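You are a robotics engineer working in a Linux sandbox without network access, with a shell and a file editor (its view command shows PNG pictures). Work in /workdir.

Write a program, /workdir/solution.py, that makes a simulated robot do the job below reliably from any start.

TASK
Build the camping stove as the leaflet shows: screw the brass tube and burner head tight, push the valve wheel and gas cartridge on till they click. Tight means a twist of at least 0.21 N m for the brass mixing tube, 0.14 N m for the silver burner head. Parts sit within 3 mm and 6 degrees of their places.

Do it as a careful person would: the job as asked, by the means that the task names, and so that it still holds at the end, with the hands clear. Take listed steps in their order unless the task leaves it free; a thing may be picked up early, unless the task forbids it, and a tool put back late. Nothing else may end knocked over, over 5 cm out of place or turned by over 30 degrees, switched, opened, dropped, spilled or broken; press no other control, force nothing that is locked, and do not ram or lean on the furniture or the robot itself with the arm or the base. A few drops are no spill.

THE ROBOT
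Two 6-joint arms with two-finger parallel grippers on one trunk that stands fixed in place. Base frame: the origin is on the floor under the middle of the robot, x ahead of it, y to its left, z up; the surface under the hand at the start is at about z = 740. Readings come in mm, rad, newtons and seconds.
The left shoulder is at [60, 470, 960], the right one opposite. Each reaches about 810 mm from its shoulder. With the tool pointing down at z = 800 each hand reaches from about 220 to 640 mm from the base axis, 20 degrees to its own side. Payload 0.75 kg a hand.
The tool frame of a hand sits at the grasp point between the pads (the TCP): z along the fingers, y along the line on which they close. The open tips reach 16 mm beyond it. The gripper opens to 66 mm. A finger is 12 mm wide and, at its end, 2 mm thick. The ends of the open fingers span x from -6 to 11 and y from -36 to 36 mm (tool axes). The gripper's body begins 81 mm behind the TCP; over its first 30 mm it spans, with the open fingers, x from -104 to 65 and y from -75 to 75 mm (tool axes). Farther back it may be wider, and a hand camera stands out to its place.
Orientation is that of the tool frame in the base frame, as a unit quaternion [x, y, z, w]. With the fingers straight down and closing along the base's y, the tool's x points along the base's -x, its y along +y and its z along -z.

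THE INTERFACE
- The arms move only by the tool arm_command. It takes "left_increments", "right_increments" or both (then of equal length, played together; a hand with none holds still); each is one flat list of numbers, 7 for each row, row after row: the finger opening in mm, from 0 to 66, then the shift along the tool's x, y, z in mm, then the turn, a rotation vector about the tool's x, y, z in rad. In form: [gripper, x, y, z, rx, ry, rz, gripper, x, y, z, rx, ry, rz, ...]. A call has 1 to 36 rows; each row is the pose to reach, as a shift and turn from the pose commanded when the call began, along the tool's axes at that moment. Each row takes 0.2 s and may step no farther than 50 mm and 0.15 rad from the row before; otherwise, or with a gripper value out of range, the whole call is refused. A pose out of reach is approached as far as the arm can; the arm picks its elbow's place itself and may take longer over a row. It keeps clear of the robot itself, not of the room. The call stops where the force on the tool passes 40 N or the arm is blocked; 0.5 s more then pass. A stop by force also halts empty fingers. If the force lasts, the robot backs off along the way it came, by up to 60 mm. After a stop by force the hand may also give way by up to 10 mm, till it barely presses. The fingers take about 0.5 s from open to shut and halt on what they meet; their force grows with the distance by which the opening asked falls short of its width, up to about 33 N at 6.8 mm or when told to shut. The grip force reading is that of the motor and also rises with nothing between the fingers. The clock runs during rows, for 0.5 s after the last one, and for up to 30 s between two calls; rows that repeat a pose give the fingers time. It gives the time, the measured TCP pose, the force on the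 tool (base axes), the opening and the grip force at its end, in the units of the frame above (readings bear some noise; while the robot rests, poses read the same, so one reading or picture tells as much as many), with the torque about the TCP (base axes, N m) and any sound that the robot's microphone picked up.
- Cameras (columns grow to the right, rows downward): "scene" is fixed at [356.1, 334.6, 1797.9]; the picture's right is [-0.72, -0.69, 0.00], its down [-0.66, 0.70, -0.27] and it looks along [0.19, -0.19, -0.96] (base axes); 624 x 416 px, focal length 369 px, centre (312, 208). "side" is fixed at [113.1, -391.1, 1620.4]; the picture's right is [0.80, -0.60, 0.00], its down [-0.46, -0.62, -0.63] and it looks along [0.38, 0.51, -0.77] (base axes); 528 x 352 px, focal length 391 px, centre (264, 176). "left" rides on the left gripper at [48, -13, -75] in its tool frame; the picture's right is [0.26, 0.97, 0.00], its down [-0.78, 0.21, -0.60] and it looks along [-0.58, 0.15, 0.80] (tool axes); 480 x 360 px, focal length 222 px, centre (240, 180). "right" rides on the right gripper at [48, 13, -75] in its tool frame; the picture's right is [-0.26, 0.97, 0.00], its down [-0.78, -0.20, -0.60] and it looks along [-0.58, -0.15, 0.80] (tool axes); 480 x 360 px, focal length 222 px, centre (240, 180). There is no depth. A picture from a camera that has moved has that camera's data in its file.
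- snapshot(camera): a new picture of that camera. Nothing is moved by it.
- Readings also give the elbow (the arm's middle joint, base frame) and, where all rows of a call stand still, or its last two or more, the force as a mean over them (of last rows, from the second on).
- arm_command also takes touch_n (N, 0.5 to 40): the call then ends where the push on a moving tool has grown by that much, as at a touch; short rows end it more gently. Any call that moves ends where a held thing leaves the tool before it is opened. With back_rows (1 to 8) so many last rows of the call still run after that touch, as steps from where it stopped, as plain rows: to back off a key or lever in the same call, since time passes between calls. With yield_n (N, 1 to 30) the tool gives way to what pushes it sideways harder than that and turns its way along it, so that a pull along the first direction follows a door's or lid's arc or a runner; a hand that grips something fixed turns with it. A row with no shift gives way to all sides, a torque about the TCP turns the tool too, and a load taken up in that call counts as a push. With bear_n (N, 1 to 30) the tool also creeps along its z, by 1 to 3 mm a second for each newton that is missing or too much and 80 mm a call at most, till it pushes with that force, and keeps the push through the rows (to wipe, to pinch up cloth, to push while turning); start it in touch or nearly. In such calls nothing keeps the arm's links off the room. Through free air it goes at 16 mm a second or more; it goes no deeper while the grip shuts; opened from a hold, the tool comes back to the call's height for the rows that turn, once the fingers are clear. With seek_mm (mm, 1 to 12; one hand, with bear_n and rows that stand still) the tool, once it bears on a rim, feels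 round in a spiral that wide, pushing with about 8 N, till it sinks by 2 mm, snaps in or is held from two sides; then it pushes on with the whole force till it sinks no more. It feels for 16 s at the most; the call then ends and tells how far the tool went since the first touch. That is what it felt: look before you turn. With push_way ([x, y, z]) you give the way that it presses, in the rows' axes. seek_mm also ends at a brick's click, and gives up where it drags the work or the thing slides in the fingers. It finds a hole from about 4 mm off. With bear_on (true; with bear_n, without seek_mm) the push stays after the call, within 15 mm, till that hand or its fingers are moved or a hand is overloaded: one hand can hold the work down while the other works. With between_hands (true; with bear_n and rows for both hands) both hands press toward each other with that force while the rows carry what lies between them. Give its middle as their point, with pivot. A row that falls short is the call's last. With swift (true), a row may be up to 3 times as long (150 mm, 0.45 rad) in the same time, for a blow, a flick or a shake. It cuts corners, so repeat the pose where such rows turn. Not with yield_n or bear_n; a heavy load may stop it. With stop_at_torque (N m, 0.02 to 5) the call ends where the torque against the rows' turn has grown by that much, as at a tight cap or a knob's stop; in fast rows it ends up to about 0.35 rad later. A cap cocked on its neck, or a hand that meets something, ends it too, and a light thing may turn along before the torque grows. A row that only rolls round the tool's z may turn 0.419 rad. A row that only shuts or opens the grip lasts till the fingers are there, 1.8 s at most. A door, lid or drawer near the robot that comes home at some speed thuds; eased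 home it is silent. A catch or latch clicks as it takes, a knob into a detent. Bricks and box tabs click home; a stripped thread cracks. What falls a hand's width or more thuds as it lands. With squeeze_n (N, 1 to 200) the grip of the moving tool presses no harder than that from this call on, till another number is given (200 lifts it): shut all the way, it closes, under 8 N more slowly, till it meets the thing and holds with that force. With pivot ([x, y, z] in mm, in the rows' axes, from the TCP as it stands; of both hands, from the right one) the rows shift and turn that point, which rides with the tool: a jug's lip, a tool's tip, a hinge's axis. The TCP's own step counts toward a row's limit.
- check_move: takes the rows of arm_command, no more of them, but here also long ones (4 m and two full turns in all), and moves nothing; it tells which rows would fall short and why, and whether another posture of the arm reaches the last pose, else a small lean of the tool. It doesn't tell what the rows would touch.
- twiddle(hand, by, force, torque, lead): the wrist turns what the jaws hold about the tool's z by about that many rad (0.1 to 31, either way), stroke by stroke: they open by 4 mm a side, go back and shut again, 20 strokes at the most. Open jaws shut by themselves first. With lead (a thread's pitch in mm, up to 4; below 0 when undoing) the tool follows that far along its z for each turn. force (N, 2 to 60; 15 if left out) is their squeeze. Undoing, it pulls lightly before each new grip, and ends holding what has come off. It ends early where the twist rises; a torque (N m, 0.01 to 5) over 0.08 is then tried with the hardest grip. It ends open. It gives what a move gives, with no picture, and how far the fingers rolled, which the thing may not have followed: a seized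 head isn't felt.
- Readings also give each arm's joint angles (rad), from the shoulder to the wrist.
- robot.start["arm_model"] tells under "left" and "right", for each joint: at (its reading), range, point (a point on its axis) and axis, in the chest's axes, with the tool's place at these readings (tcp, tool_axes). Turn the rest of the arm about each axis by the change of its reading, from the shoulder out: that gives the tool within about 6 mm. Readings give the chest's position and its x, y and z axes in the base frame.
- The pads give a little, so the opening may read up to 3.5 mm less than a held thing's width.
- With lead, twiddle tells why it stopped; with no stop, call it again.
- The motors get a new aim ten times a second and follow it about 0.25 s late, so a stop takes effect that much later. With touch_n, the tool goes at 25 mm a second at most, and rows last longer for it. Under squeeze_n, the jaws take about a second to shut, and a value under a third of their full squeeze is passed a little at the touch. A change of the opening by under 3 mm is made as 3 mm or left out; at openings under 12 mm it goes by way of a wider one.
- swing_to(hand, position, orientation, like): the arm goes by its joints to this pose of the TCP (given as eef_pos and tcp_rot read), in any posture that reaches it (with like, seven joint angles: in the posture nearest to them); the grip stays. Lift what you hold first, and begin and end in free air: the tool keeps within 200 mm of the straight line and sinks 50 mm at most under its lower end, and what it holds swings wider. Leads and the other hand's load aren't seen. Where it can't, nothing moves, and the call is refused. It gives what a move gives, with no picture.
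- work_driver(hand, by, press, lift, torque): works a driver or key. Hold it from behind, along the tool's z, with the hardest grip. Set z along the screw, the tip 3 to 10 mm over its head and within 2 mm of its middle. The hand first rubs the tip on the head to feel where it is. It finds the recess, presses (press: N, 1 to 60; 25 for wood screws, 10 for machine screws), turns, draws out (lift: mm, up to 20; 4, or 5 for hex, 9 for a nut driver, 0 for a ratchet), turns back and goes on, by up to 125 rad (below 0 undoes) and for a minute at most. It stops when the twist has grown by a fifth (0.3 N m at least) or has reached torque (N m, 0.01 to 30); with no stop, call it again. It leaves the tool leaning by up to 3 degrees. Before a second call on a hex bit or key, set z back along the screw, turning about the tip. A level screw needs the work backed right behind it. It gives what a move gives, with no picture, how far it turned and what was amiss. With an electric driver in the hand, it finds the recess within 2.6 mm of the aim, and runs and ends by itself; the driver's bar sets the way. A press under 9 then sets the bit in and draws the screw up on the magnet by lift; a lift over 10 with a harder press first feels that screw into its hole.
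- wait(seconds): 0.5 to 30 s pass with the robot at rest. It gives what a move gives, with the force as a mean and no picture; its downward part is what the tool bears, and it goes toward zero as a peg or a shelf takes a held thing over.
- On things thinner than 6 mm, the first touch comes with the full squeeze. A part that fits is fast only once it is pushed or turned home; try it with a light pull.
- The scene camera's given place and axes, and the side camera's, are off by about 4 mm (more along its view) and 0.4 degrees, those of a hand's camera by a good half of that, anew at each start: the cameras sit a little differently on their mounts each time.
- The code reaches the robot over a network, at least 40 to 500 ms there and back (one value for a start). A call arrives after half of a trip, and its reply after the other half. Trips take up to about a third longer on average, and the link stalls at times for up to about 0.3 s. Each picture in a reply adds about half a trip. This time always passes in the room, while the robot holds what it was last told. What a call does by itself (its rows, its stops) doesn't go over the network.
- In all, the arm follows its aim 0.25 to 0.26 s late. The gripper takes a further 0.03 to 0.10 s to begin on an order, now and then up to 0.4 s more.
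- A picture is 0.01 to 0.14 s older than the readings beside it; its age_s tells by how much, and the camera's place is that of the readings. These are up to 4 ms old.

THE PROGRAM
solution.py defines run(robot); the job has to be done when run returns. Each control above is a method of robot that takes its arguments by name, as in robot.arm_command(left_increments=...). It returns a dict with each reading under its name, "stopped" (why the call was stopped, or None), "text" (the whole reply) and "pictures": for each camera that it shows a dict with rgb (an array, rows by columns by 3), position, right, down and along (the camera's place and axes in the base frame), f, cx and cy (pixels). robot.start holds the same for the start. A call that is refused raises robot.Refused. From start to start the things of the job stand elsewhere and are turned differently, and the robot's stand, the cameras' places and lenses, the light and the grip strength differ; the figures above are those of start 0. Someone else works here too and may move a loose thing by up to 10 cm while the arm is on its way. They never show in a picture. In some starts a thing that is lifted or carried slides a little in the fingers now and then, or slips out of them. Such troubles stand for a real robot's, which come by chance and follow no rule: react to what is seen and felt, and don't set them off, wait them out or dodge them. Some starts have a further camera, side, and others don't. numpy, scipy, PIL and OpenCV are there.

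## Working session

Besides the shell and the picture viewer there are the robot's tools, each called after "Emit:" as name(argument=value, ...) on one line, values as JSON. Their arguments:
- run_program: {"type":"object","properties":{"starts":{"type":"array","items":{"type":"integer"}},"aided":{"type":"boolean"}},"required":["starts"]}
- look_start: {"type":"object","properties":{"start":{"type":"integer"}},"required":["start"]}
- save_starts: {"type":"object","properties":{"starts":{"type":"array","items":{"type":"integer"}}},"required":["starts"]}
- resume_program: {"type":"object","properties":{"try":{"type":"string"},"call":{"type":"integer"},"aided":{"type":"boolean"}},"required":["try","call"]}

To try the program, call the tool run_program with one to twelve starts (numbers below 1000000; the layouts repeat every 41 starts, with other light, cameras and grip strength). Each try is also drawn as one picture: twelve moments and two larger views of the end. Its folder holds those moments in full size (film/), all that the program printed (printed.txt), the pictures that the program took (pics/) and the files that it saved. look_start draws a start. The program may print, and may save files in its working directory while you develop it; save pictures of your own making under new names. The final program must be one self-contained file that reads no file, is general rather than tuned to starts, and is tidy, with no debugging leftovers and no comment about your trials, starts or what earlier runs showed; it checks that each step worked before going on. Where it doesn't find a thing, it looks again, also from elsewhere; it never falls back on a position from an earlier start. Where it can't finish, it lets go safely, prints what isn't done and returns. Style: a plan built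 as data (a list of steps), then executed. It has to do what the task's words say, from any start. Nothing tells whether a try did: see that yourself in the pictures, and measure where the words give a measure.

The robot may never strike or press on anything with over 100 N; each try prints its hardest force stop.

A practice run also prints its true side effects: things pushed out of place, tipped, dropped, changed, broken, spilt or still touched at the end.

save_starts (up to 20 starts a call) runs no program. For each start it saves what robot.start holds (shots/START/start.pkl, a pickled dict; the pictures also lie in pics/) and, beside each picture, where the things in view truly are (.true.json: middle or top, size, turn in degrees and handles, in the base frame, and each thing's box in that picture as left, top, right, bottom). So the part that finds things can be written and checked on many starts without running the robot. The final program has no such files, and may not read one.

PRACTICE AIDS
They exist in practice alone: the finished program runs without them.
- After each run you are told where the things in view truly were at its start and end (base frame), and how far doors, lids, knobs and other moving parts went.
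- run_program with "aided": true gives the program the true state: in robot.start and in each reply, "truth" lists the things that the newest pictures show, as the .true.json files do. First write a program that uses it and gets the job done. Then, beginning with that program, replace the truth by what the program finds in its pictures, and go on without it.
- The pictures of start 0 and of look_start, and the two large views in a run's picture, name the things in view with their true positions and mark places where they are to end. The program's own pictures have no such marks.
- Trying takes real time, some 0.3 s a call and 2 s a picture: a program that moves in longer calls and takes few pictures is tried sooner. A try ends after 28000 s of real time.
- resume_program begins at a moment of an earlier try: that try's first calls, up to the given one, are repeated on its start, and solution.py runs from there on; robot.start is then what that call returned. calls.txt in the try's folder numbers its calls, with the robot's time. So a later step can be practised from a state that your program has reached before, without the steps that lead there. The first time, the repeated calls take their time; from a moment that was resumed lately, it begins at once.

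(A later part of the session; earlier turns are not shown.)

View /workdir/runs/055_start771/film.png

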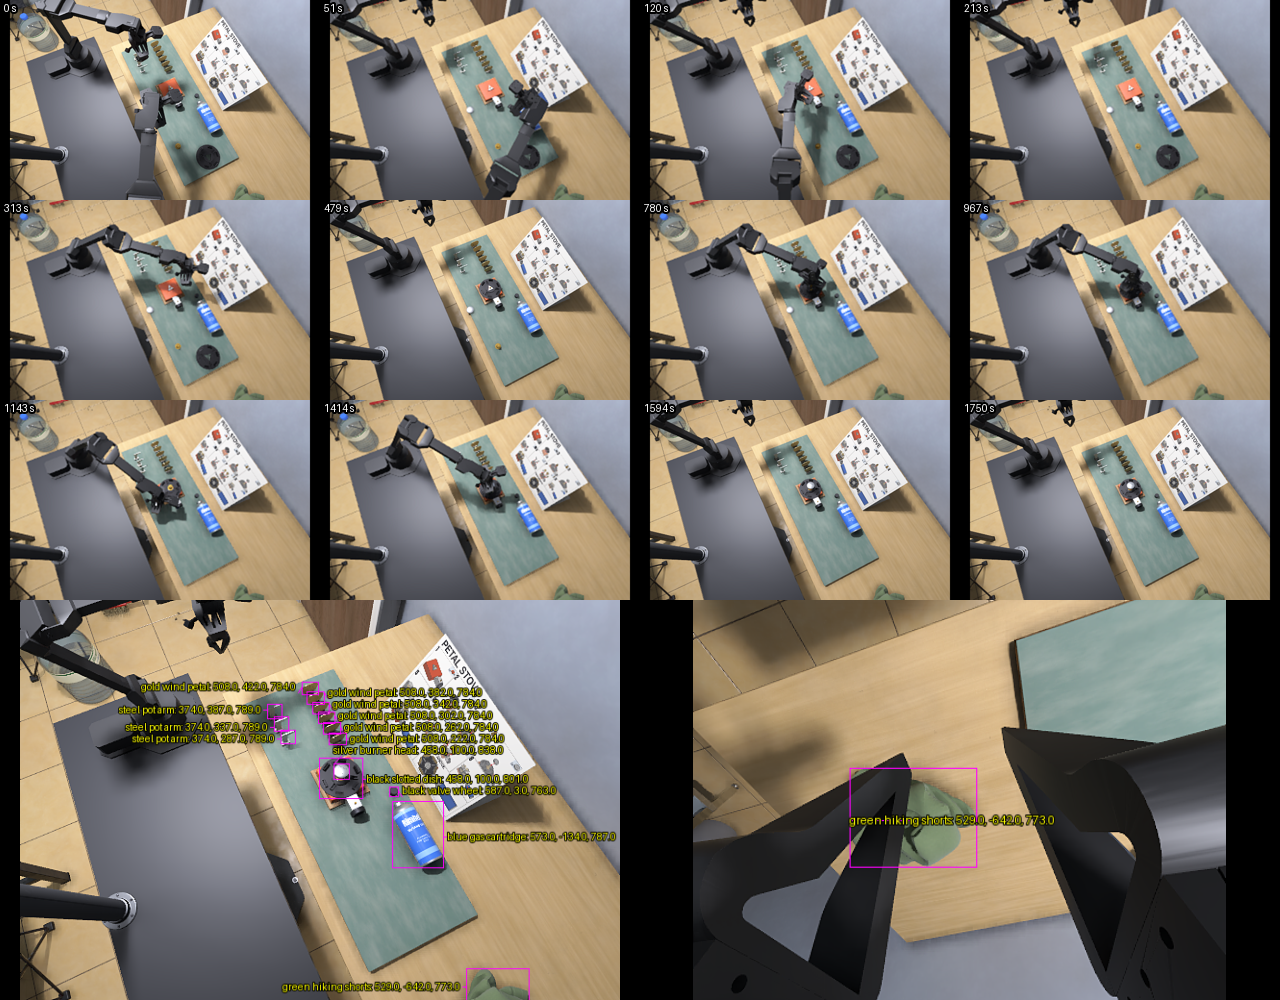

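```bash
cd /workdir && cp -r src old/src16 && wc -l src/* solution.py && cat dv.py && cat src/g_grasp.py
```

```text
   226 src/a_geom.py
   169 src/b_vis.py
    78 src/c_kin.py
   124 src/d_things.py
     1 src/e0.py
     1 src/e14.py
    45 src/e15.py
    17 src/e16.py
    17 src/e17.py
    26 src/e18.py
    15 src/e19.py
     9 src/e20.py
    12 src/e21.py
     6 src/e22.py
   319 src/e_arm.py
    41 src/explib.py
   255 src/f_bench.py
   264 src/g_grasp.py
   207 src/h_find.py
   527 src/i_skill.py
   232 src/j_plan.py
    65 src/x_dev.py
    49 src/x_exp.py
  2371 solution.py
  5076 total
"""offline helpers, second generation"""
import json, pickle, glob, sys, time
for f in sorted(glob.glob('/workdir/src/[a-k]_*.py')): exec(open(f).read())
_s=open('/workdir/dev.py').read(); exec(_s[_s.index('def loadpic'):_s.index('def fitpix')])
_s=open('/workdir/ba.py').read(); exec(_s[_s.index('MOUNT='):])
np.set_printoptions(precision=2,suppress=True,linewidth=170)
def TRACE(*a): pass
def rundir(run): return sorted(glob.glob(f'/workdir/runs/{run}*'))[-1]
def recs(run,tags=None):
    out=[]
    for i,r in enumerate(pickle.load(open(rundir(run)+'/log.pkl','rb'))):
        if tags is None or any(r['tag'].startswith(t) for t in tags):
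            h,w=r['rgb'].shape[:2]
            p=Picture(dict(rgb=r['rgb'],f=r['f'],cx=w/2,cy=h/2,right=EX,down=EY,along=EZ,position=(0,0,0))); p.__dict__.update({k:v for k,v in r.items() if k not in('rgb','f')}); p.i=i; out.append(p)
    return out
def hands(p): return [(finger_shape(round(p.gap)),inv(p.cam)@p.tool,2.5)]
def label(im,t): cv2.putText(im,t,(3,12),0,.45,(255,0,255),1); return im
def showfits(ps,cols=4,s=400,crop='auto',out='/workdir/v/a.png',skip=('look',),gamma=.7):
    ims=[]
    for p in ps:
        sets=[(f[2],COL[i%5]) for i,f in enumerate(p.fits) if f[0] not in skip and len(f[2])]
        ims.append(label(draw(p,sets,s,crop if sets else None,gamma=gamma),f'{p.i} {p.tag} '+' '.join(f'{f[3]:.2f}' for f in p.fits)))
    tile(ims,cols,out)
def load_ck(run,name):
    ids={k:v for k,v in globals().items() if isinstance(v,(Shape,type))}; ids['ROBOT']=None
    class U(pickle.Unpickler):
        def persistent_load(s,k): return ids[k]
    return U(open(f'{rundir(run)}/ck_{name}.pkl','rb')).load()[0]
def NOTE(*a): pass


# ---------------------------------------------------------------- choosing hands and grasps
LIFT = np.array([0, 0, 22.0])
PADS = np.array([3.0, 0, 13])
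LYING = spread(1.0, 1.0, 0.2, 0.2, 0.2, 1.0)
RACKED = carried(spread(0.5, 0.3, 0.2, 4, 0.5, 1.0), shift(z=-4))


def pinch(tip, tilt, heading=0.0):
    """The tool's pose with the middle of the finger ends at tip, leaning about its closing line."""
    return pose(tip) @ turn(EZ, heading) @ turn(EY, tilt) @ DOWN @ shift(-3, 0, -16)


class Sort:
    """A sort of part: its width in the fingers, the opening and the room (mm) to take it with, its grasps as
    (tool pose in the part, cost), how many of its turns look alike, and the poses in which it may lie about.
    """

    def __init__(self, width, opening, room, grasps, turns, rests=(np.eye(4),), doubt=LYING):
        self.width, self.opening, self.room, self.rests, self.doubt = width, opening, room, rests, doubt
        self.flat = width < 6
        self.least_room = 1 if self.flat else -3  # at a pinch, a finger may brush past something
        self.grasps = sorted(grasps, key=lambda grasp: grasp[1])
        self.turns = [turn(EZ, 2 * np.pi * k / turns) for k in range(turns)]


def swivels(T, angles):
    return [turn(EZ, angle * DEG) @ T for angle in angles]


def round_grasps(middle, least, headings=(0.0,)):
    """Grasps across an upright round part: the pads at height middle, the ends above least."""
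    grasps = []
    for tilt in np.arange(-50, 51, 10) * DEG:
        height = max(middle - 8 * np.cos(tilt), least + 6 * abs(np.sin(tilt)))
        for heading in headings:
            tip = rot(EZ * heading) @ [-5 * np.sin(tilt), 0, height]
            grasps.append((pinch(tip, tilt, heading), 6 * tilt ** 2))
    return grasps


def plate_grasps(points, tilts):
    """Grasps of a plate by its faces, with the pads at these (x, z, cost)."""
    return [(pinch((x - 6 * np.sin(tilt), 0, z - 6 * np.cos(tilt)), tilt), cost + 1.5 * tilt ** 2)
            for x, z, cost in points for tilt in np.array(tilts) * DEG]


def blind(grasp):
    """Whether the fingers hide a plate's foot from the hand's camera in this grasp."""
    foot = put(inv(grasp), [(-8, 0, 0), (8, 0, 0)]) - [48, 0, -75]
    return (np.abs(foot[:, 0] / foot[:, 2] + 0.17) > 0.22).all()


def cartridge_grasps():
    """Grasps across the cartridge; the tool lies at right angles to it or leans along it."""
    return [(shift(z=z) @ turn(EY, np.pi / 2 + tilt) @ shift(z=-beyond) @ pinch((0, 0, 0), 0),
             ((z - 100) / 25) ** 2 + 2 * tilt ** 2 + (14 - beyond) / 4)
            for z in (100, 120, 140) for tilt in np.arange(-45, 46, 15) * DEG for beyond in (14, 9, 5, 3)]


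def pot_arm_grasps():
    grasps = plate_grasps([(0, 48, 0), (0, 32, 1), (0, 61, 2)], range(-80, 81, 10))
    return grasps + [(turn(EZ, np.pi) @ G, cost) for G, cost in grasps]


def petal_grasps():
    points = [(0, 38, 0), (0, 48, 1), (15, 41, 2), (-15, 41, 2), (12, 28, 2), (-12, 28, 2)]
    return plate_grasps(points, range(-90, 91, 10))


SORTS = {
    DISH: Sort(54.1, 66, 3, round_grasps(9, 5.6, (0.0, np.pi)), 3, swivels(np.eye(4), range(0, 120, 5))),
    TUBE: Sort(19.6, 40, 4, round_grasps(16, 6.5), 24),
    HEAD: Sort(42.2, 60, 1.5, round_grasps(6, 2.4, (0.0, 7.5 * DEG)), 24),
    WHEEL: Sort(25, 42, 2.5, round_grasps(11, 3.5), 24),
    POT_ARM: Sort(3, 22, 6, pot_arm_grasps(), 1, doubt=RACKED),
    PETAL: Sort(2, 20, 6, petal_grasps(), 2, doubt=RACKED),
    CARTRIDGE: Sort(65, 66, 4, cartridge_grasps(), 36,
                    swivels(shift(0, 92, 32.5) @ turn(EX, np.pi / 2), range(0, 360, 5)),
                    spread(1, 1, 2, 0.5, 0.5, 0.01)),
}


def way_out(thing):
    """The shift that takes a part clear of what it stands on or in."""
    return LIFT[2] * thing.T[:3, 2] if SORTS[thing.shape].flat and thing.T[2, 2] > 0.8 else LIFT


class Way:
    """How a hand holds a part at some place: which of its like turns, the grasp and the posture."""

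    def __init__(self, arm, place, turn, grasp, cost, q):
        self.arm, self.turn, self.grasp, self.cost, self.q = arm, turn, grasp, cost, q
        self.T, self.lean = place @ turn, np.eye(4)


def easiest(ways):
    """The least cost of the ways in a dict."""
    return min((way.cost for way in ways.values()), default=np.inf)


def cheapest(plans):
    """The best of some plans (cost, way, way)."""
    return min(plans, key=lambda plan: plan[0], default=(np.inf, None, None))


class Planner:
    """Finds the hands, grasps and postures in which a part can be taken, passed on and set down."""

    def __init__(self, bench):
        self.bench = bench
        self.awkward = []  # (arm, posture) that couldn't be got to
        self.blocked = []  # (spot, radius) of the board on which no part is to be stood

    def strain(self, arm, q):
        """The cost of a posture: it grows toward the ends of the arm's reach and of its joints."""
        if q is None:
            return np.inf
        stretch = arm.chain.stretch(arm.chain.tool(q))
        room = np.minimum(q - arm.chain.low, arm.chain.high - q)[[1, 3, 4, 5]].min()
        failures = sum(hand is arm and np.abs(q - bad).max() < 0.3 for hand, bad in self.awkward)
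        excesses = [(stretch - 575) / 15, (0.5 - room) / 0.3, (0.5 - abs(q[4])) / 0.3,
                    (90 - arm.chain.elbow_room(q)) / 35]
        return sum(max(0, excess) ** 2 for excess in excesses) + 0.03 * q[5] ** 2 + 0.2 * q[3] ** 2 + 2 * failures

    def way(self, arm, thing, place, turns, grasp, out, back=45):
        """The easiest way to hold a part at a place, in one of these turns, or None.

        out is the shift (board axes) that takes the part clear; the open hand leaves backward.
        """
        sort, bench = SORTS[thing.shape], self.bench
        ignore = thing, bench.other(arm)
        postures = [(S, arm.solve(place @ S @ grasp)) for S in turns]
        ways = [Way(arm, place, S, grasp, self.strain(arm, q) + 15 * arm.overload(q, thing.shape), q)
                for S, q in postures if q is not None]
        best = None
        for way in sorted(ways, key=lambda way: way.cost):
            if best and way.cost >= best.cost:
                break
            tool = way.T @ grasp
            stops = [(tool @ shift(z=-far), sort.opening) for far in range(0, back + 1, 15)]
            stops += [(pose(out * share) @ tool, sort.width) for share in (1, 0.5) if out.any()]
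            room = sort.room
            for T, opening in stops:
                q = arm.solve(T, way.q)
                inside = q is not None and np.abs(q - way.q).max() < 0.7 and arm.chain.elbow_room(q) > 20
                room = bench.clearance(arm, q, opening, ignore=ignore, limit=room) if inside else -np.inf
                if room < sort.least_room:
                    break
            else:
                way.cost += 4 * (1 - max(room, 1) / sort.room) ** 2 + (room < 1) * (25 - 4 * room)
                best = way if not best or way.cost < best.cost else best
        return best

    def options(self, thing, place, out):
        """The easiest way to hold a part at a place, for each hand and grasp."""
        sort, ways = SORTS[thing.shape], {}
        for arm, (k, (grasp, cost)) in itertools.product(self.bench.arms, enumerate(sort.grasps)):
            way = self.way(arm, thing, place, sort.turns, grasp, out)
            if way:
                way.cost += cost / 2
                ways[arm, k] = way
        return ways

    def carries(self, thing, place, out):
        """The way to bring a held part to a place, if there is one; a plate may come leaning a little."""
        key, ways = (thing.holder, None), []
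        for angle in (0, 2.5, -2.5) if SORTS[thing.shape].flat else (0,):
            lean = turn(EY, angle * DEG)
            way = self.way(thing.holder, thing, place @ lean, SORTS[thing.shape].turns, inv(thing.rest), out)
            if way:
                way.cost, way.lean = way.cost + abs(angle) / 3, lean
                ways.append(way)
        return {key: min(ways, key=lambda way: way.cost)} if ways else {}

    def takes(self, thing):
        """The ways to take a part where it is."""
        if thing.holder:
            return {(thing.holder, None): Way(thing.holder, thing.T, np.eye(4), inv(thing.rest), 0, thing.holder.q)}
        return self.options(thing, thing.T, way_out(thing))

    def direct(self, takes, sets):
        """The best plan to take and set down with the same hand and grasp."""
        return cheapest((takes[key].cost + sets[key].cost, takes[key], sets[key]) for key in takes if key in sets)

    @property
    def spots(self):
        """Spots of the board, those first that are near both shoulders."""
        return sorted((np.array([x, y, 0.0]) for x in range(-135, 136, 10) for y in range(-450, 120, 10)),
                      key=lambda spot: max(arm.distance(spot) for arm in self.bench.arms))

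    def free_spots(self, thing):
        """Poses in which a part has room to stand on the board."""
        others = [other for other in self.bench.things.values()
                  if other is not thing and other.shape not in (TABLE, BOARD)]
        given = []
        for spot in self.spots:
            if all(np.linalg.norm(spot - other) > radius for other, radius in given + self.blocked) \
                    and apart(thing.shape, pose(spot + EZ), RACKS, np.eye(4), 10) >= 10 \
                    and all(apart(thing.shape, pose(spot), other.shape, other.T, 12) >= 12 for other in others):
                given.append((spot, 25))
                yield pose(spot) @ turn(EZ, len(given) * 25 * DEG)

    def halt(self, thing, takes, sets):
        """The best plan to stand a part on the board on its way: (cost, way to take it, way to stand it)."""
        plans = []
        for T in self.free_spots(thing):
            there = self.options(thing, T, LIFT)
            held = self.carries(thing, T, LIFT) if thing.holder else there
            cost, take, set_down = self.direct(takes, held)
            plans.append((cost + self.direct(there, sets)[0], take, set_down))
            if len(plans) >= (5 if cheapest(plans)[0] < 8 else 15):
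                break
        return cheapest(plans)

    def meeting(self, thing, takes, sets):
        """The best plan to pass a part on in the air: (cost, way to take it, the two hands' ways there)."""
        sort, plans = SORTS[thing.shape], []
        # If a held part needs a new grasp, the other hand may keep it meanwhile.
        spare = [Way(self.bench.other(thing.holder), thing.T, np.eye(4), grasp, 8 + cost, None)
                 for grasp, cost in sort.grasps if thing.holder]
        pairs = sorted(((a, b) for a in takes.values() for b in [*sets.values(), *spare] if a.arm is not b.arm),
                       key=lambda pair: pair[0].cost + pair[1].cost)
        # The stages of the exchange: how far back each hand is, and how wide open.
        stages = [(0, 0, sort.width, sort.width)]
        for far in (0, 20):
            stages += [(0, far, sort.width, sort.opening), (far, 0, sort.opening, sort.width)]
        roomy = ((a, b, S) for a, b in pairs for S in sort.turns
                 if np.linalg.norm(put(a.grasp, PADS) - put(S @ b.grasp, PADS)) > 17
                 and all(apart(hand_shape(round(first), 30), a.grasp @ shift(z=-one),
                               hand_shape(round(second)), S @ b.grasp @ shift(z=-two), 6) >= 6
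                         for one, two, first, second in stages))
        for a, b, S in itertools.islice(roomy, 10):
            for heading, tilt in itertools.product(range(0, 360, 20), range(-60, 61, 20)):
                T = inv(a.arm.board) @ shift(370, 0, 950) @ turn(EZ, heading * DEG) @ turn(EY, tilt * DEG)
                ways = [Way(way.arm, T, U, way.grasp, 0, way.arm.solve(T @ U @ way.grasp))
                        for way, U in ((a, np.eye(4)), (b, S))]
                cost = a.cost + b.cost
                for way in ways:
                    along = (way.T @ way.grasp)[:3, 2]
                    cost += self.strain(way.arm, way.q) + 3 * max(0, along[2] + 0.4)
                    cost += 3 * max(0, along[1] * np.sign(way.arm.chain.shoulder[1]) + 0.3)
                plans.append((cost, a, ways))
        return cheapest(plans)

    def stroke(self, thing):
        """The best plan to turn a round part: (cost, way at the start of a stroke, angle of the stroke)."""
        sort, plans = SORTS[thing.shape], []
        place, step = pose(thing.T[:3, 3]), 2 * np.pi / len(sort.turns)
        for arm, (grasp, cost) in itertools.product(self.bench.arms, sort.grasps):
            if cheapest(plans)[0] < cost + 2:
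                continue
            ways = [self.way(arm, thing, place, [S], grasp, np.zeros(3), back=15) for S in sort.turns]
            for first, way in enumerate(ways):
                run = [way]
                while way and len(run) < 12:
                    after = ways[first - len(run)]
                    if not after or np.abs(after.q - run[-1].q).max() > 0.6:
                        break
                    run.append(after)
                    angle = step * (len(run) - 1)
                    plans.append((cost + 6 / angle + max(way.cost for way in run), run[0], angle))
        return cheapest(plans)
```

```bash
cd /workdir && cat src/j_plan.py && sed -n 1,260p src/i_skill.py
```

```text
# ---------------------------------------------------------------- the job
# Ways to coax a part over its seat's rim: (to a depth in mm, or with a force in N; amount; turn in rad).
STRAIGHT = [("depth", 6, 0), ("depth", 9, 0), ("force", 7, 0)]
GENTLE = [("depth", 6, 0), ("depth", 9, 0)]
TURNING = [("depth", 6, 0), ("depth", 9, -0.12), ("depth", 10, 0.12), ("depth", 10, 0), ("force", 14, 0)]
LEVEL = [("depth", 3, 0), ("force", 3, 0), ("force", 6, 0), ("force", 9, 0)]

# The leaflet's steps: the part, what bears it, its seat (pose, rim, inside, coaxing), and how it is brought home.
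Step = namedtuple("Step", "part bearer seat finish options", defaults=[{}])
PLAN = [
    Step("dish", "body", (shift(z=38.44) @ turn(EZ, np.pi / 2), 10.8, 2.5, STRAIGHT), Fitter.lay_in),
    Step("tube", "body", (shift(z=50.44), 12.3, 6.5, TURNING), Fitter.screw_on,
         dict(thread=3.7, twist=0.26, least=0.16)),
    # The head sits on the tube, so its twist goes through the tube's thread, too.
    Step("head", "body", (shift(z=76.4), 9, 6.9, TURNING), Fitter.screw_on,
         dict(thread=5.5, twist=0.3, least=0.26)),
    Step("wheel", "body", (shift(0, -94.1, 52.6), 9.9, 6, TURNING), Fitter.click_on),
    *[Step(f"pot arm {k + 1}", "dish", (ARM_MOUTHS[j] @ shift(z=-11), 11, 6.3, GENTLE), Fitter.lay_in)
      for k, j in enumerate((2, 0, 1))],
    *[Step(f"petal {k + 1}", "dish", (PETAL_MOUTHS[j] @ shift(z=-10), 10, 5.3, GENTLE), Fitter.lay_in)
      for k, j in enumerate((3, 2, 1, 0, 4, 5))],
    Step("cartridge", "body", (shift(0, -116.6, 33) @ turn(EX, np.pi / 2), 8.3, 6.2, LEVEL, 1.2), Fitter.plug_in),
]


class Builder(Fitter):
    """Gets ready, carries out the steps, and deals with what goes wrong."""

    def prepare(self):
        bench = self.bench
        for arm in bench.arms:
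            arm.begin()
        self.finder.find_board()
        self.finder.survey()
        for arm in (bench.right, bench.left):
            self.attempt(lambda: self.calibrate(arm))
        for thing in self.things.values():
            thing.landmark = thing.shape is BOARD
            if thing.shape in (PETAL, POT_ARM):
                thing.rest = pose(thing.rest[:3, 3])
        if bench.left.board[0, 3] > 490:
            first = self.finder.cameras[self.finder.fixed[0]]
            try:
                self.attempt(lambda: self.draw_near(first))
            except Trouble as trouble:
                print(f"Going on with the board where it is: {trouble}.")
                self.back_off(None)
        for step in PLAN[1:4]:
            with suppress(Trouble):  # it may lie under the dish
                self.attempt(lambda: self.finder.locate(self.things[step.part]), tries=3)
        self.attempt(self.make_room, PLAN[0])

    def calibrate(self, arm):
        """Looks at the stove and the racks from several sides, to learn how the readings err."""
        bench, seen = self.bench, 0
        bench.park(bench.other(arm))
        point = np.array([0, 50 if arm is bench.left else -30, 20])
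        for heading, distance in ((0, 340), (1.0, 300), (-1.0, 290), (0, 230), (1.9, 260), (-1.9, 260), (-0.5, 200)):
            seen += bench.visit(arm, point, heading, 0.1, distance) and bench.look(arm).located
        if seen < 3:
            raise Trouble(f"the {arm.side} hand doesn't recognise the stove")

    def draw_near(self, first):
        """Swings a far board toward the robot by a rack, till the hands reach the stove's far side.

        first is where the scene camera was at first in the board's frame; the stove goes 44 mm.
        """
        bench, arm, camera = self.bench, self.bench.left, self.finder.fixed[0]
        tool, corner = pinch(ARM_RACKS[-1][:3, 3] + 6.8 * EZ, -0.6, -np.pi / 2), shift(165, -500)
        bench.park(bench.right)
        arm.opening = 44.0
        self.hover(arm, tool @ shift(z=-75))
        for back in (20, 0):
            if not bench.look(arm).located and back:
                arm.unsettle(3)
                raise Trouble("the board's racks aren't where they were")
            arm.glide(tool @ shift(z=-back), pace=0.5)
        arm.settle(tool)
        arm.grip(0)
        if not 22 < arm.gap < 30:
            raise Trouble("the fingers haven't got the board's rack")
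        force, middle, was = 3.0, np.array([0, -34, 0]), self.finder.cameras[camera]
        try:
            for _ in range(40):
                now = self.finder.overview(camera, slid=4)[1]
                left = 44.5 - np.linalg.norm(put(first @ inv(now), middle) - middle)
                NOTE("pull", force, left, gap(inv(first), inv(now))[[0, 1, 5]] * [1, 1, 57], gap(tool, arm.tool()) * [1, 1, 1, 57, 57, 57], arm.reading("wrist_force"), arm.tool()[2, 3] - tool[2, 3])
                before = arm.tool()[:3, 3]
                if left < 2 or force > 25 or np.linalg.norm(before - tool[:3, 3]) > 85:
                    break
                lever, start, step = before - corner[:3, 3], tool[:3, 3] - corner[:3, 3], min(8, 1.3 * left)
                angle = np.arctan2(np.cross(start, lever)[2], start @ lever) + step / np.linalg.norm(lever)
                q = arm.solve(corner @ turn(EZ, angle) @ inv(corner) @ tool, arm.q)
                if q is None:
                    break
                try:
                    arm.bear(q, force * unit(np.cross(EZ, lever)) - 3 * EZ, PADS, sliding=True)
                    force += 2.4 * (1 - np.linalg.norm(arm.tool()[:3, 3] - before) / step)
                except Stopped:
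                    force *= 0.6
            arm.relax()
            arm.grip(44)
        finally:
            now = self.finder.overview(camera, slid=4)[1]
            bench.shift_board(arm.board @ was @ inv(now))
            self.finder.cameras = {camera: now}
            for hand in bench.arms:
                hand.unsettle(2)
        arm.glide(arm.tool() @ shift(z=-75), pace=0.5, free=False)

    def seat(self, step):
        return Seat(self.things[step.bearer], *step.seat)

    def move_aside(self, step, spot):
        """Stands a step's part elsewhere, well away from a spot."""
        planner, thing, seat = self.planner, self.things[step.part], self.seat(step)
        planner.blocked.append((spot, 125))
        _, take, stop = planner.halt(thing, planner.takes(thing), planner.options(thing, seat.T, seat.out))
        planner.blocked.pop()
        NOTE("aside", thing.name, _, stop and stop.T[:2, 3])
        if take:
            self.pick(thing, take)
            self.set_down(thing, stop)
        elif thing.holder:
            raise Trouble(f"there is nowhere to stand the {thing.name}")

    def make_room(self):
        """Moves small parts that the growing stove would bar the way to, or that lie where the dish changes hands."""
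        planner, dish, seat = self.planner, self.things["dish"], self.seat(PLAN[0])
        small, built = {self.things[step.part]: step for step in PLAN[1:4]}, {dish: seat.T}
        for thing, step in sorted(small.items(), key=lambda item: not item[0].holder):
            with self.bench.supposing(built):
                later = easiest(planner.takes(thing))
            if thing.holder or not thing.lost and later > min(easiest(planner.takes(thing)) + 3, 20):
                self.move_aside(step, np.zeros(3))
            built[thing] = self.seat(step).T
        sets, halt = planner.options(dish, seat.T, seat.out), planner.spots[0]
        for thing in sorted(small, key=lambda thing: np.linalg.norm(thing.spot - halt)):
            takes = planner.takes(dish)
            if not takes or thing.lost or planner.direct(takes, sets)[0] < 4 or planner.halt(dish, takes, sets)[0] < 15:
                break
            self.move_aside(small[thing], halt)

    def carry_out(self, step):
        thing, seat = self.things[step.part], self.seat(step)
        NOTE("STEP", step.part)
        reach = seat.inside if step.finish is Fitter.lay_in else seat.rim
        if thing.lost or not (SORTS[thing.shape].flat or thing.holder or seat.contains(thing)):
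            self.finder.locate(thing)
        if thing.holder or not seat.contains(thing, reach):
            way = self.fetch(thing, seat)
            self.bench.sounds.clear()
            self.insert(thing, way, seat)
        step.finish(self, thing, seat, **step.options)

    def review(self):
        """Looks over the parts that only stand in their sockets; gives the steps that have come undone."""
        NOTE("STEP", "review")
        steps = {self.things[step.part]: step for step in PLAN if step.bearer == "dish"}
        seats = {thing: self.seat(step) for thing, step in steps.items()}
        found = self.look_round(min(self.bench.arms, key=lambda arm: arm.distance(np.zeros(3))), seats)
        return [step for thing, step in steps.items() if not self.judge(thing, seats[thing], found[thing])]

    def attempt(self, action, step=None, tries=7):
        """Does something, with several attempts if need be."""
        for more in reversed(range(tries)):
            try:
                return action()
            except Trouble as trouble:
                NOTE("TROUBLE", trouble)
                if not more:
                    raise
                print(f"Trying again: {trouble}.")
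                self.back_off(step)

    def back_off(self, step):
        """Takes the hands out of the work; what is held stays held."""
        bench = self.bench
        for arm in sorted(bench.arms, key=lambda arm: arm.held is not None):
            with suppress(Trouble):
                if arm.held:
                    seat = self.seat(step)
                    out = seat.T[:3, 2] if seat.contains(arm.held, seat.rim + 20) else EZ
                    arm.relax()
                    arm.glide(pose(out * (50 if SORTS[arm.held.shape].flat else 25)) @ arm.tool(),
                              partly=True, pace=0.4, free=False)
                elif bench.clearance(arm, arm.q) < 15:
                    self.withdraw(arm, min(66, max(arm.opening, arm.gap + 18)))

    def put_away(self, thing):
        """Stands a held part on a free spot; failing that, lowers it as far as there is room and lets go there."""
        arm = thing.holder
        for T in itertools.islice(self.planner.free_spots(thing), 30):
            for way in self.planner.carries(thing, T @ SORTS[thing.shape].rests[0], LIFT).values():
                with suppress(Trouble):
                    self.set_down(thing, way)
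            if not arm.held:
                return
        path, load = arm.line(shift(z=-thing.height) @ arm.tool())[0], (thing.shape, thing.rest)
        path = list(itertools.takewhile(lambda q: self.bench.clearance(arm, q, load=load) > -2, path))
        if path:
            with suppress(Stopped):
                arm.follow(path, pace=0.3, free=False)
        self.let_go(thing, None, LYING, thing.T)

    def clear_away(self):
        """Puts down what is still held and takes the hands away."""
        for arm in self.bench.arms:
            with suppress(Trouble):
                if arm.held:
                    self.put_away(arm.held)
            with suppress(Trouble):
                self.bench.park(arm)


def run(robot):
    builder, steps = Builder(robot), list(PLAN)
    try:
        builder.prepare()
        for _ in range(3):
            if steps:
                while steps:
                    builder.attempt(lambda: builder.carry_out(steps[0]), steps[0])
                    steps.pop(0)
                steps = builder.attempt(builder.review)
    except Trouble as trouble:
        print(f"Stopping: {trouble}.")
        builder.back_off(steps[0] if steps else None)
    builder.clear_away()
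    print(f"Not done: {', '.join(step.part for step in steps)}." if steps else "The stove is built.")


# ---------------------------------------------------------------- taking and carrying
STAGE = np.array([350.0, 0, 930])  # where one hand shows a part to the other, in the base frame


class Carrier:
    """Takes parts, passes them on and sets them down."""

    def __init__(self, robot):
        self.robot, self.bench = robot, Bench(robot)
        self.things, self.planner, self.finder = self.bench.things, Planner(self.bench), Finder(self.bench)

    def hover(self, arm, T, near=None):
        """Takes a hand through free air to a pose, in a posture like near."""
        if arm.held and arm.held.shape is CARTRIDGE:
            arm.haul()
        q = arm.solve(T, near)
        try:
            if q is None:
                raise Trouble(f"the {arm.side} hand can't reach that far")
            self.bench.travel(arm, q)
        except Trouble:
            self.planner.awkward += [(arm, near)] * (near is not None)
            raise

    def pick(self, thing, way):
        """Takes a part in the planned way: from where it stands, or from the other hand."""
        arm, giver, out = way.arm, thing.holder, way_out(thing)
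        if giver is arm:
            return
        self.seize(thing, way)
        if giver:
            self.withdraw(giver, SORTS[thing.shape].opening)
            self.bench.park(giver)
        elif SORTS[thing.shape].flat:  # straight out from between its neighbours
            arm.glide(pose(3 * out) @ arm.tool(), partly=True, pace=0.4, free=False)
        elif thing.shape is not CARTRIDGE or arm.chain.stretch(arm.chain.tool(arm.q)) < 545:
            arm.glide(pose(out) @ arm.tool(), pace=0.4, free=False)
        NOTE("lifted", thing.T[2, 3], arm.gap)

    def seize(self, thing, way):
        """Shuts a hand on a part."""
        arm, bench, sort, giver = way.arm, self.bench, SORTS[thing.shape], thing.holder
        thing.relabel(way.turn)
        if not giver:
            bench.park(bench.other(arm))
        arm.opening = sort.opening
        self.hover(arm, thing.T @ way.grasp @ shift(z=-45), way.q)
        for back in (12, 0) if sort.flat else (20, 8, 0):
            picture = bench.look(arm)
            # A plate shows only its edge from here; the fingers will set it straight.
            if not sort.flat and not bench.measure(arm, picture, thing, sort.doubt, least=0.35):
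                thing.lose()
                raise Trouble(f"the {thing.name} isn't where it was")
            arm.glide(thing.T @ way.grasp @ shift(z=-back), pace=0.5)
        arm.settle(thing.T @ way.grasp)
        arm.grip(0)
        NOTE("pick", arm.side, thing.name, "gap", arm.gap, "off", gap(thing.T @ way.grasp, arm.tool()) * [1, 1, 1, 57, 57, 57])
        arm.least_gap = max(0.25, sort.width - 4.5)
        if not arm.least_gap < arm.gap < sort.width + 2:
            if not giver:
                thing.lose()
            raise Trouble(f"the fingers shut to {arm.gap:.0f} mm on the {thing.name}")
        self.take(arm, thing)

    def take(self, arm, thing):
        """Notes that the hand holds a part, which the fingers have centred and set straight."""
        rest = inv(arm.tool()) @ thing.T
        held = put(inv(rest), PADS) * [SORTS[thing.shape].flat, 0, 1]
        at = put(rest, held) * [1, 0, 1]
        rest = pose(R=rot(np.cross(rest[:3, 1] * np.sign(rest[1, 1]), EY))) @ rest
        rest[:3, 3] += at - put(rest, held)
        thing.bearer, thing.rest, thing.misses, arm.held = arm, rest, [], thing
        thing.cov = self.in_hand(thing, 0.6, 0.8)

    def in_hand(self, thing, slide, swing):
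        """The doubt about a held part that may slide (mm) and swing (degrees) between the pads."""
        return carried(spread(slide, 0.2, slide, 0.3, swing, 0.3), pose(-PADS) @ thing.rest)

    def check_hold(self, arm, picture, slide=1.2):
        """Sees how the held part sits in the fingers: about as it did, or slid. A plate shows only its edge."""
        thing = arm.held
        doubts = [(0.3, 0.4)] if SORTS[thing.shape].flat else [(slide, 2.5), (4, 7)]
        self.bench.measure(arm, picture, thing, *[self.in_hand(thing, *doubt) for doubt in doubts], least=0.33)

    def show(self, thing):
        """Holds a plate up for the other hand's camera, which sees its face, and so how it sits in the fingers."""
        bench, arm = self.bench, thing.holder
        other, point = bench.other(arm), put(inv(arm.board), STAGE)
        tool = pose(point) @ turn(EZ, arm.bearing(point)) @ turn(EY, -0.75) @ DOWN @ shift(z=-25)
        self.hover(arm, tool @ turn(EZ, 0.55 * np.sign(other.chain.shoulder[1])))
        bench.look(arm)
        other.opening = 66.0
        self.hover(other, other.viewing(point, other.bearing(point), 0.65, 205, 140))
        picture, across = bench.look(other), spread(0.8, 0.8, 0.8, 0.4, 0.4, 0.4)
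        doubts = [thing.cov + self.in_hand(thing, slide, 2.5 * slide) for slide in (0.5, 1.5, 5)]
        fits = [bench.fit(other, picture, thing, cov=doubt + 2 * across) for doubt in doubts]
        fit = max(fits, key=lambda fit: fit.merit)
        TRACE("shown", other, fit)
        if fit.support > 0.45:
            odds = [-fit.x @ np.linalg.solve(d + across, fit.x) - np.linalg.slogdet(d + across)[1] for d in doubts]
            doubt = doubts[np.argmax(odds)]
            gain = doubt @ np.linalg.inv(doubt + across + fit.cov)
            NOTE("  shown", [d is doubt for d in doubts].index(True), gain @ fit.x * [1, 1, 1, 57, 57, 57])
            thing.rest, thing.cov = thing.rest @ nudge(gain @ fit.x), doubt - gain @ doubt
            if doubt is not doubts[0]:
                thing.misses = []
        bench.park(other)

    def withdraw(self, arm, opening):
        """Opens the hand and backs it away; off the cartridge, which it barely clears, squarely and in short steps."""
        arm.held = None
        arm.relax()
        arm.grip(opening)
        PEEK(self, arm, "open")
        start = tool = arm.tool()
        can = self.things["cartridge"].T
        if CARTRIDGE.distance(put(inv(can) @ tool, [PADS]), 5) < 5:
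            away = unit(can[:3, 2] * (can[:3, 2] @ tool[:3, 2]) - tool[:3, 2])
            for far in range(3, 31, 3):
                tool = pose(away * far) @ start
                arm.settle(tool, slack=(1.5, 0.4, 1.5), tries=3)
                NOTE("  step", far, gap(tool, arm.tool()) * [1, 1, 1, 57, 57, 57], arm.sounds)
        arm.glide(tool @ shift(z=-45), partly=True, pace=0.5, free=False)

    def let_go(self, thing, bearer, cov, T):
        arm = thing.holder
        thing.lay(bearer, cov, T)
        self.withdraw(arm, SORTS[thing.shape].opening)

    def set_down(self, thing, way):
        """Stands the held part on the board."""
        arm = way.arm
        self.hover(arm, pose(LIFT) @ way.T @ inv(thing.rest), way.q)
        self.check_hold(arm, self.bench.look(arm))
        arm.glide(shift(z=5) @ way.T @ inv(thing.rest), pace=0.5)
        for depth in (3, 6, 9):
            arm.glide(shift(z=-depth) @ way.T @ inv(thing.rest), pace=0.25, free=False)
            if thing.T[2, 3] - way.T[2, 3] > 2 - depth:
                break
        NOTE("set down", thing.name, gap(way.T, thing.T))
        if thing.T[2, 3] - way.T[2, 3] > 6 and not SORTS[thing.shape].flat:
            self.planner.blocked.append((way.T[:3, 3], 90))
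            raise Trouble(f"the {thing.name} doesn't come down on the board")
        self.let_go(thing, None, spread(2, 2, 0.2, 0.2, 0.2, 2), pose([*thing.T[:2, 3], way.T[2, 3]], way.T[:3, :3]))

    def pass_on(self, thing, giving, taking):
        """Hands a part from one hand to the other."""
        self.hover(giving.arm, giving.T @ inv(thing.rest), giving.q)
        self.check_hold(giving.arm, self.bench.look(giving.arm))
        self.pick(thing, taking)

    def fetch(self, thing, seat):
        """Gets a part into a hand that can bring it to its seat; gives the way to hold it there."""
        planner, flat = self.planner, SORTS[thing.shape].flat
        sets = planner.options(thing, seat.T, seat.out)
        for way in sets.values():
            way.cost += 2.5 * (flat and blind(way.grasp))
        for patience in (3, 50, 50, 50, 50):
            if flat and thing.holder:
                self.show(thing)
            takes = planner.takes(thing)
            if not takes or not sets:
                break
            cost, take, way = planner.direct(takes, planner.carries(thing, seat.T, seat.out) if thing.holder else sets)
            if cost > patience + easiest(takes) + easiest(sets):
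                relay, first, stop = (planner.meeting if flat else planner.halt)(thing, takes, sets)
                NOTE("relay", relay, "direct", cost)
                if relay + 1 < cost:
                    self.pick(thing, first)
                    if flat:
                        self.pass_on(thing, *stop)
                    else:
                        self.set_down(thing, stop)
                    continue
            if not take:
                break
            NOTE("direct", cost, "stretch", way.arm.chain.stretch(way.arm.chain.tool(way.q)), "tilt", np.arccos(-way.grasp[2, 2]) / DEG, "lean", way.lean[0, 2] / DEG)
            if thing.holder:
                return way
            self.pick(thing, take)
        raise Trouble(f"no hand can bring the {thing.name} to its place")


# ---------------------------------------------------------------- fitting parts together
NESTED = spread(0.7, 0.7, 0.4, 0.15, 0.15, 0.5)
JOLTED = spread(2, 2, 2, 2.5, 1, 1.5)


class Seat:
    """Where a part belongs on its bearer. It meets the rim that high (mm along z), and is inside below that.

    coaxing lists the moves that lead it over the rim: to a depth (with a turn), or with a force.
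    play is how far (degrees) it may lean to one side; not to two at once.
    """

    def __init__(self, bearer, rest, rim, inside, coaxing, play=5.3):
        self.bearer, self.rest, self.rim, self.inside = bearer, rest, rim, inside
        self.coaxing, self.play = coaxing, play
        self.lift, self.lean = LIFT * (1 - self.T[2, 2]), np.eye(4)
        self.out = self.T[:3, 2] * (rim + 8) + self.lift

    @property
    def T(self):
        return self.bearer.T @ self.rest

    def at(self, spot, height, angle=0.0):
        """The pose of a part on its way in: at a spot beside the axis, at a height, turned by an angle."""
        return self.T @ shift(*spot, height) @ turn(EZ, angle) @ self.lean

    def contains(self, thing, reach=None):
        return np.linalg.norm(gap(self.T, thing.T)[:3]) < (reach or self.rim)

    def holds(self, off, lenience):
        """Whether a part that is off its seat by this shift and turn counts as sitting right."""
        lean = np.abs(off[3:5]) / DEG / self.play
        return (np.abs(off[:3]) < lenience * np.array([2.5, 2.5, 2.0])).all() and lean.max() < 1.42 * lenience \
            and np.hypot(*lean.clip(0, 1)) < 0.87 + 0.26 * lenience


class Fitter(Carrier):
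    """Leads parts into their seats and brings them home."""

    def sight(self, arm, seat):
        """Looks where the stove is; gives the picture."""
        bench = self.bench
        picture = bench.look(arm)
        bench.measure(arm, picture, self.things["body"], NESTED, JOLTED, least=0.4)
        if seat.bearer.shape is DISH:
            bench.measure(arm, picture, seat.bearer, spread(0.2, 0.2, 0.1, 0.1, 0.1, 0.5), least=0.4)
        return picture

    def toward(self, thing, seat, aim, height, angle=0.0, **options):
        """Brings the held part to a spot beside its seat's axis; gives where it is then."""
        thing.holder.glide(seat.at(aim, height, angle) @ inv(thing.rest), partly=True, **options)
        NOTE("  toward", aim, height, "->", gap(seat.T, thing.T) * [1, 1, 1, 57, 57, 57], thing.holder.reading("wrist_force"))
        return gap(seat.T, thing.T)[:3]

    def push(self, thing, seat, force, down=0.0):
        """Pushes the held part along its seat's axis with a force, and down with another; gives where it is then."""
        arm, at = thing.holder, gap(seat.T, thing.T)
        q = arm.solve(seat.at(at[:2] / 2, at[2] - 1) @ inv(thing.rest), arm.q)
        point = put(thing.rest, put(inv(thing.rest), PADS) * EZ)
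        arm.bear(arm.q if q is None else q, -force * seat.T[:3, 2] - down * EZ, point)
        NOTE("  push", force, down, "->", gap(seat.T, thing.T) * [1, 1, 1, 57, 57, 57], arm.reading("wrist_force"), arm.reading("moment"))
        return gap(seat.T, thing.T)[:3]

    def gate(self, thing, way, seat):
        """The tool's pose from which the held part goes straight toward its seat; as far out as is easy."""
        arm = way.arm
        for far in (60, 45, 30, 16):
            T = pose(seat.lift) @ seat.at((0, 0), seat.rim + far) @ inv(thing.rest)
            q = arm.solve(T, way.q)
            if q is not None and self.planner.strain(arm, q) < self.planner.strain(arm, way.q) + 1 \
                    and self.bench.clearance(arm, q, load=(thing.shape, thing.rest)) > 7:
                break
        return T

    def likeliest(self, thing):
```

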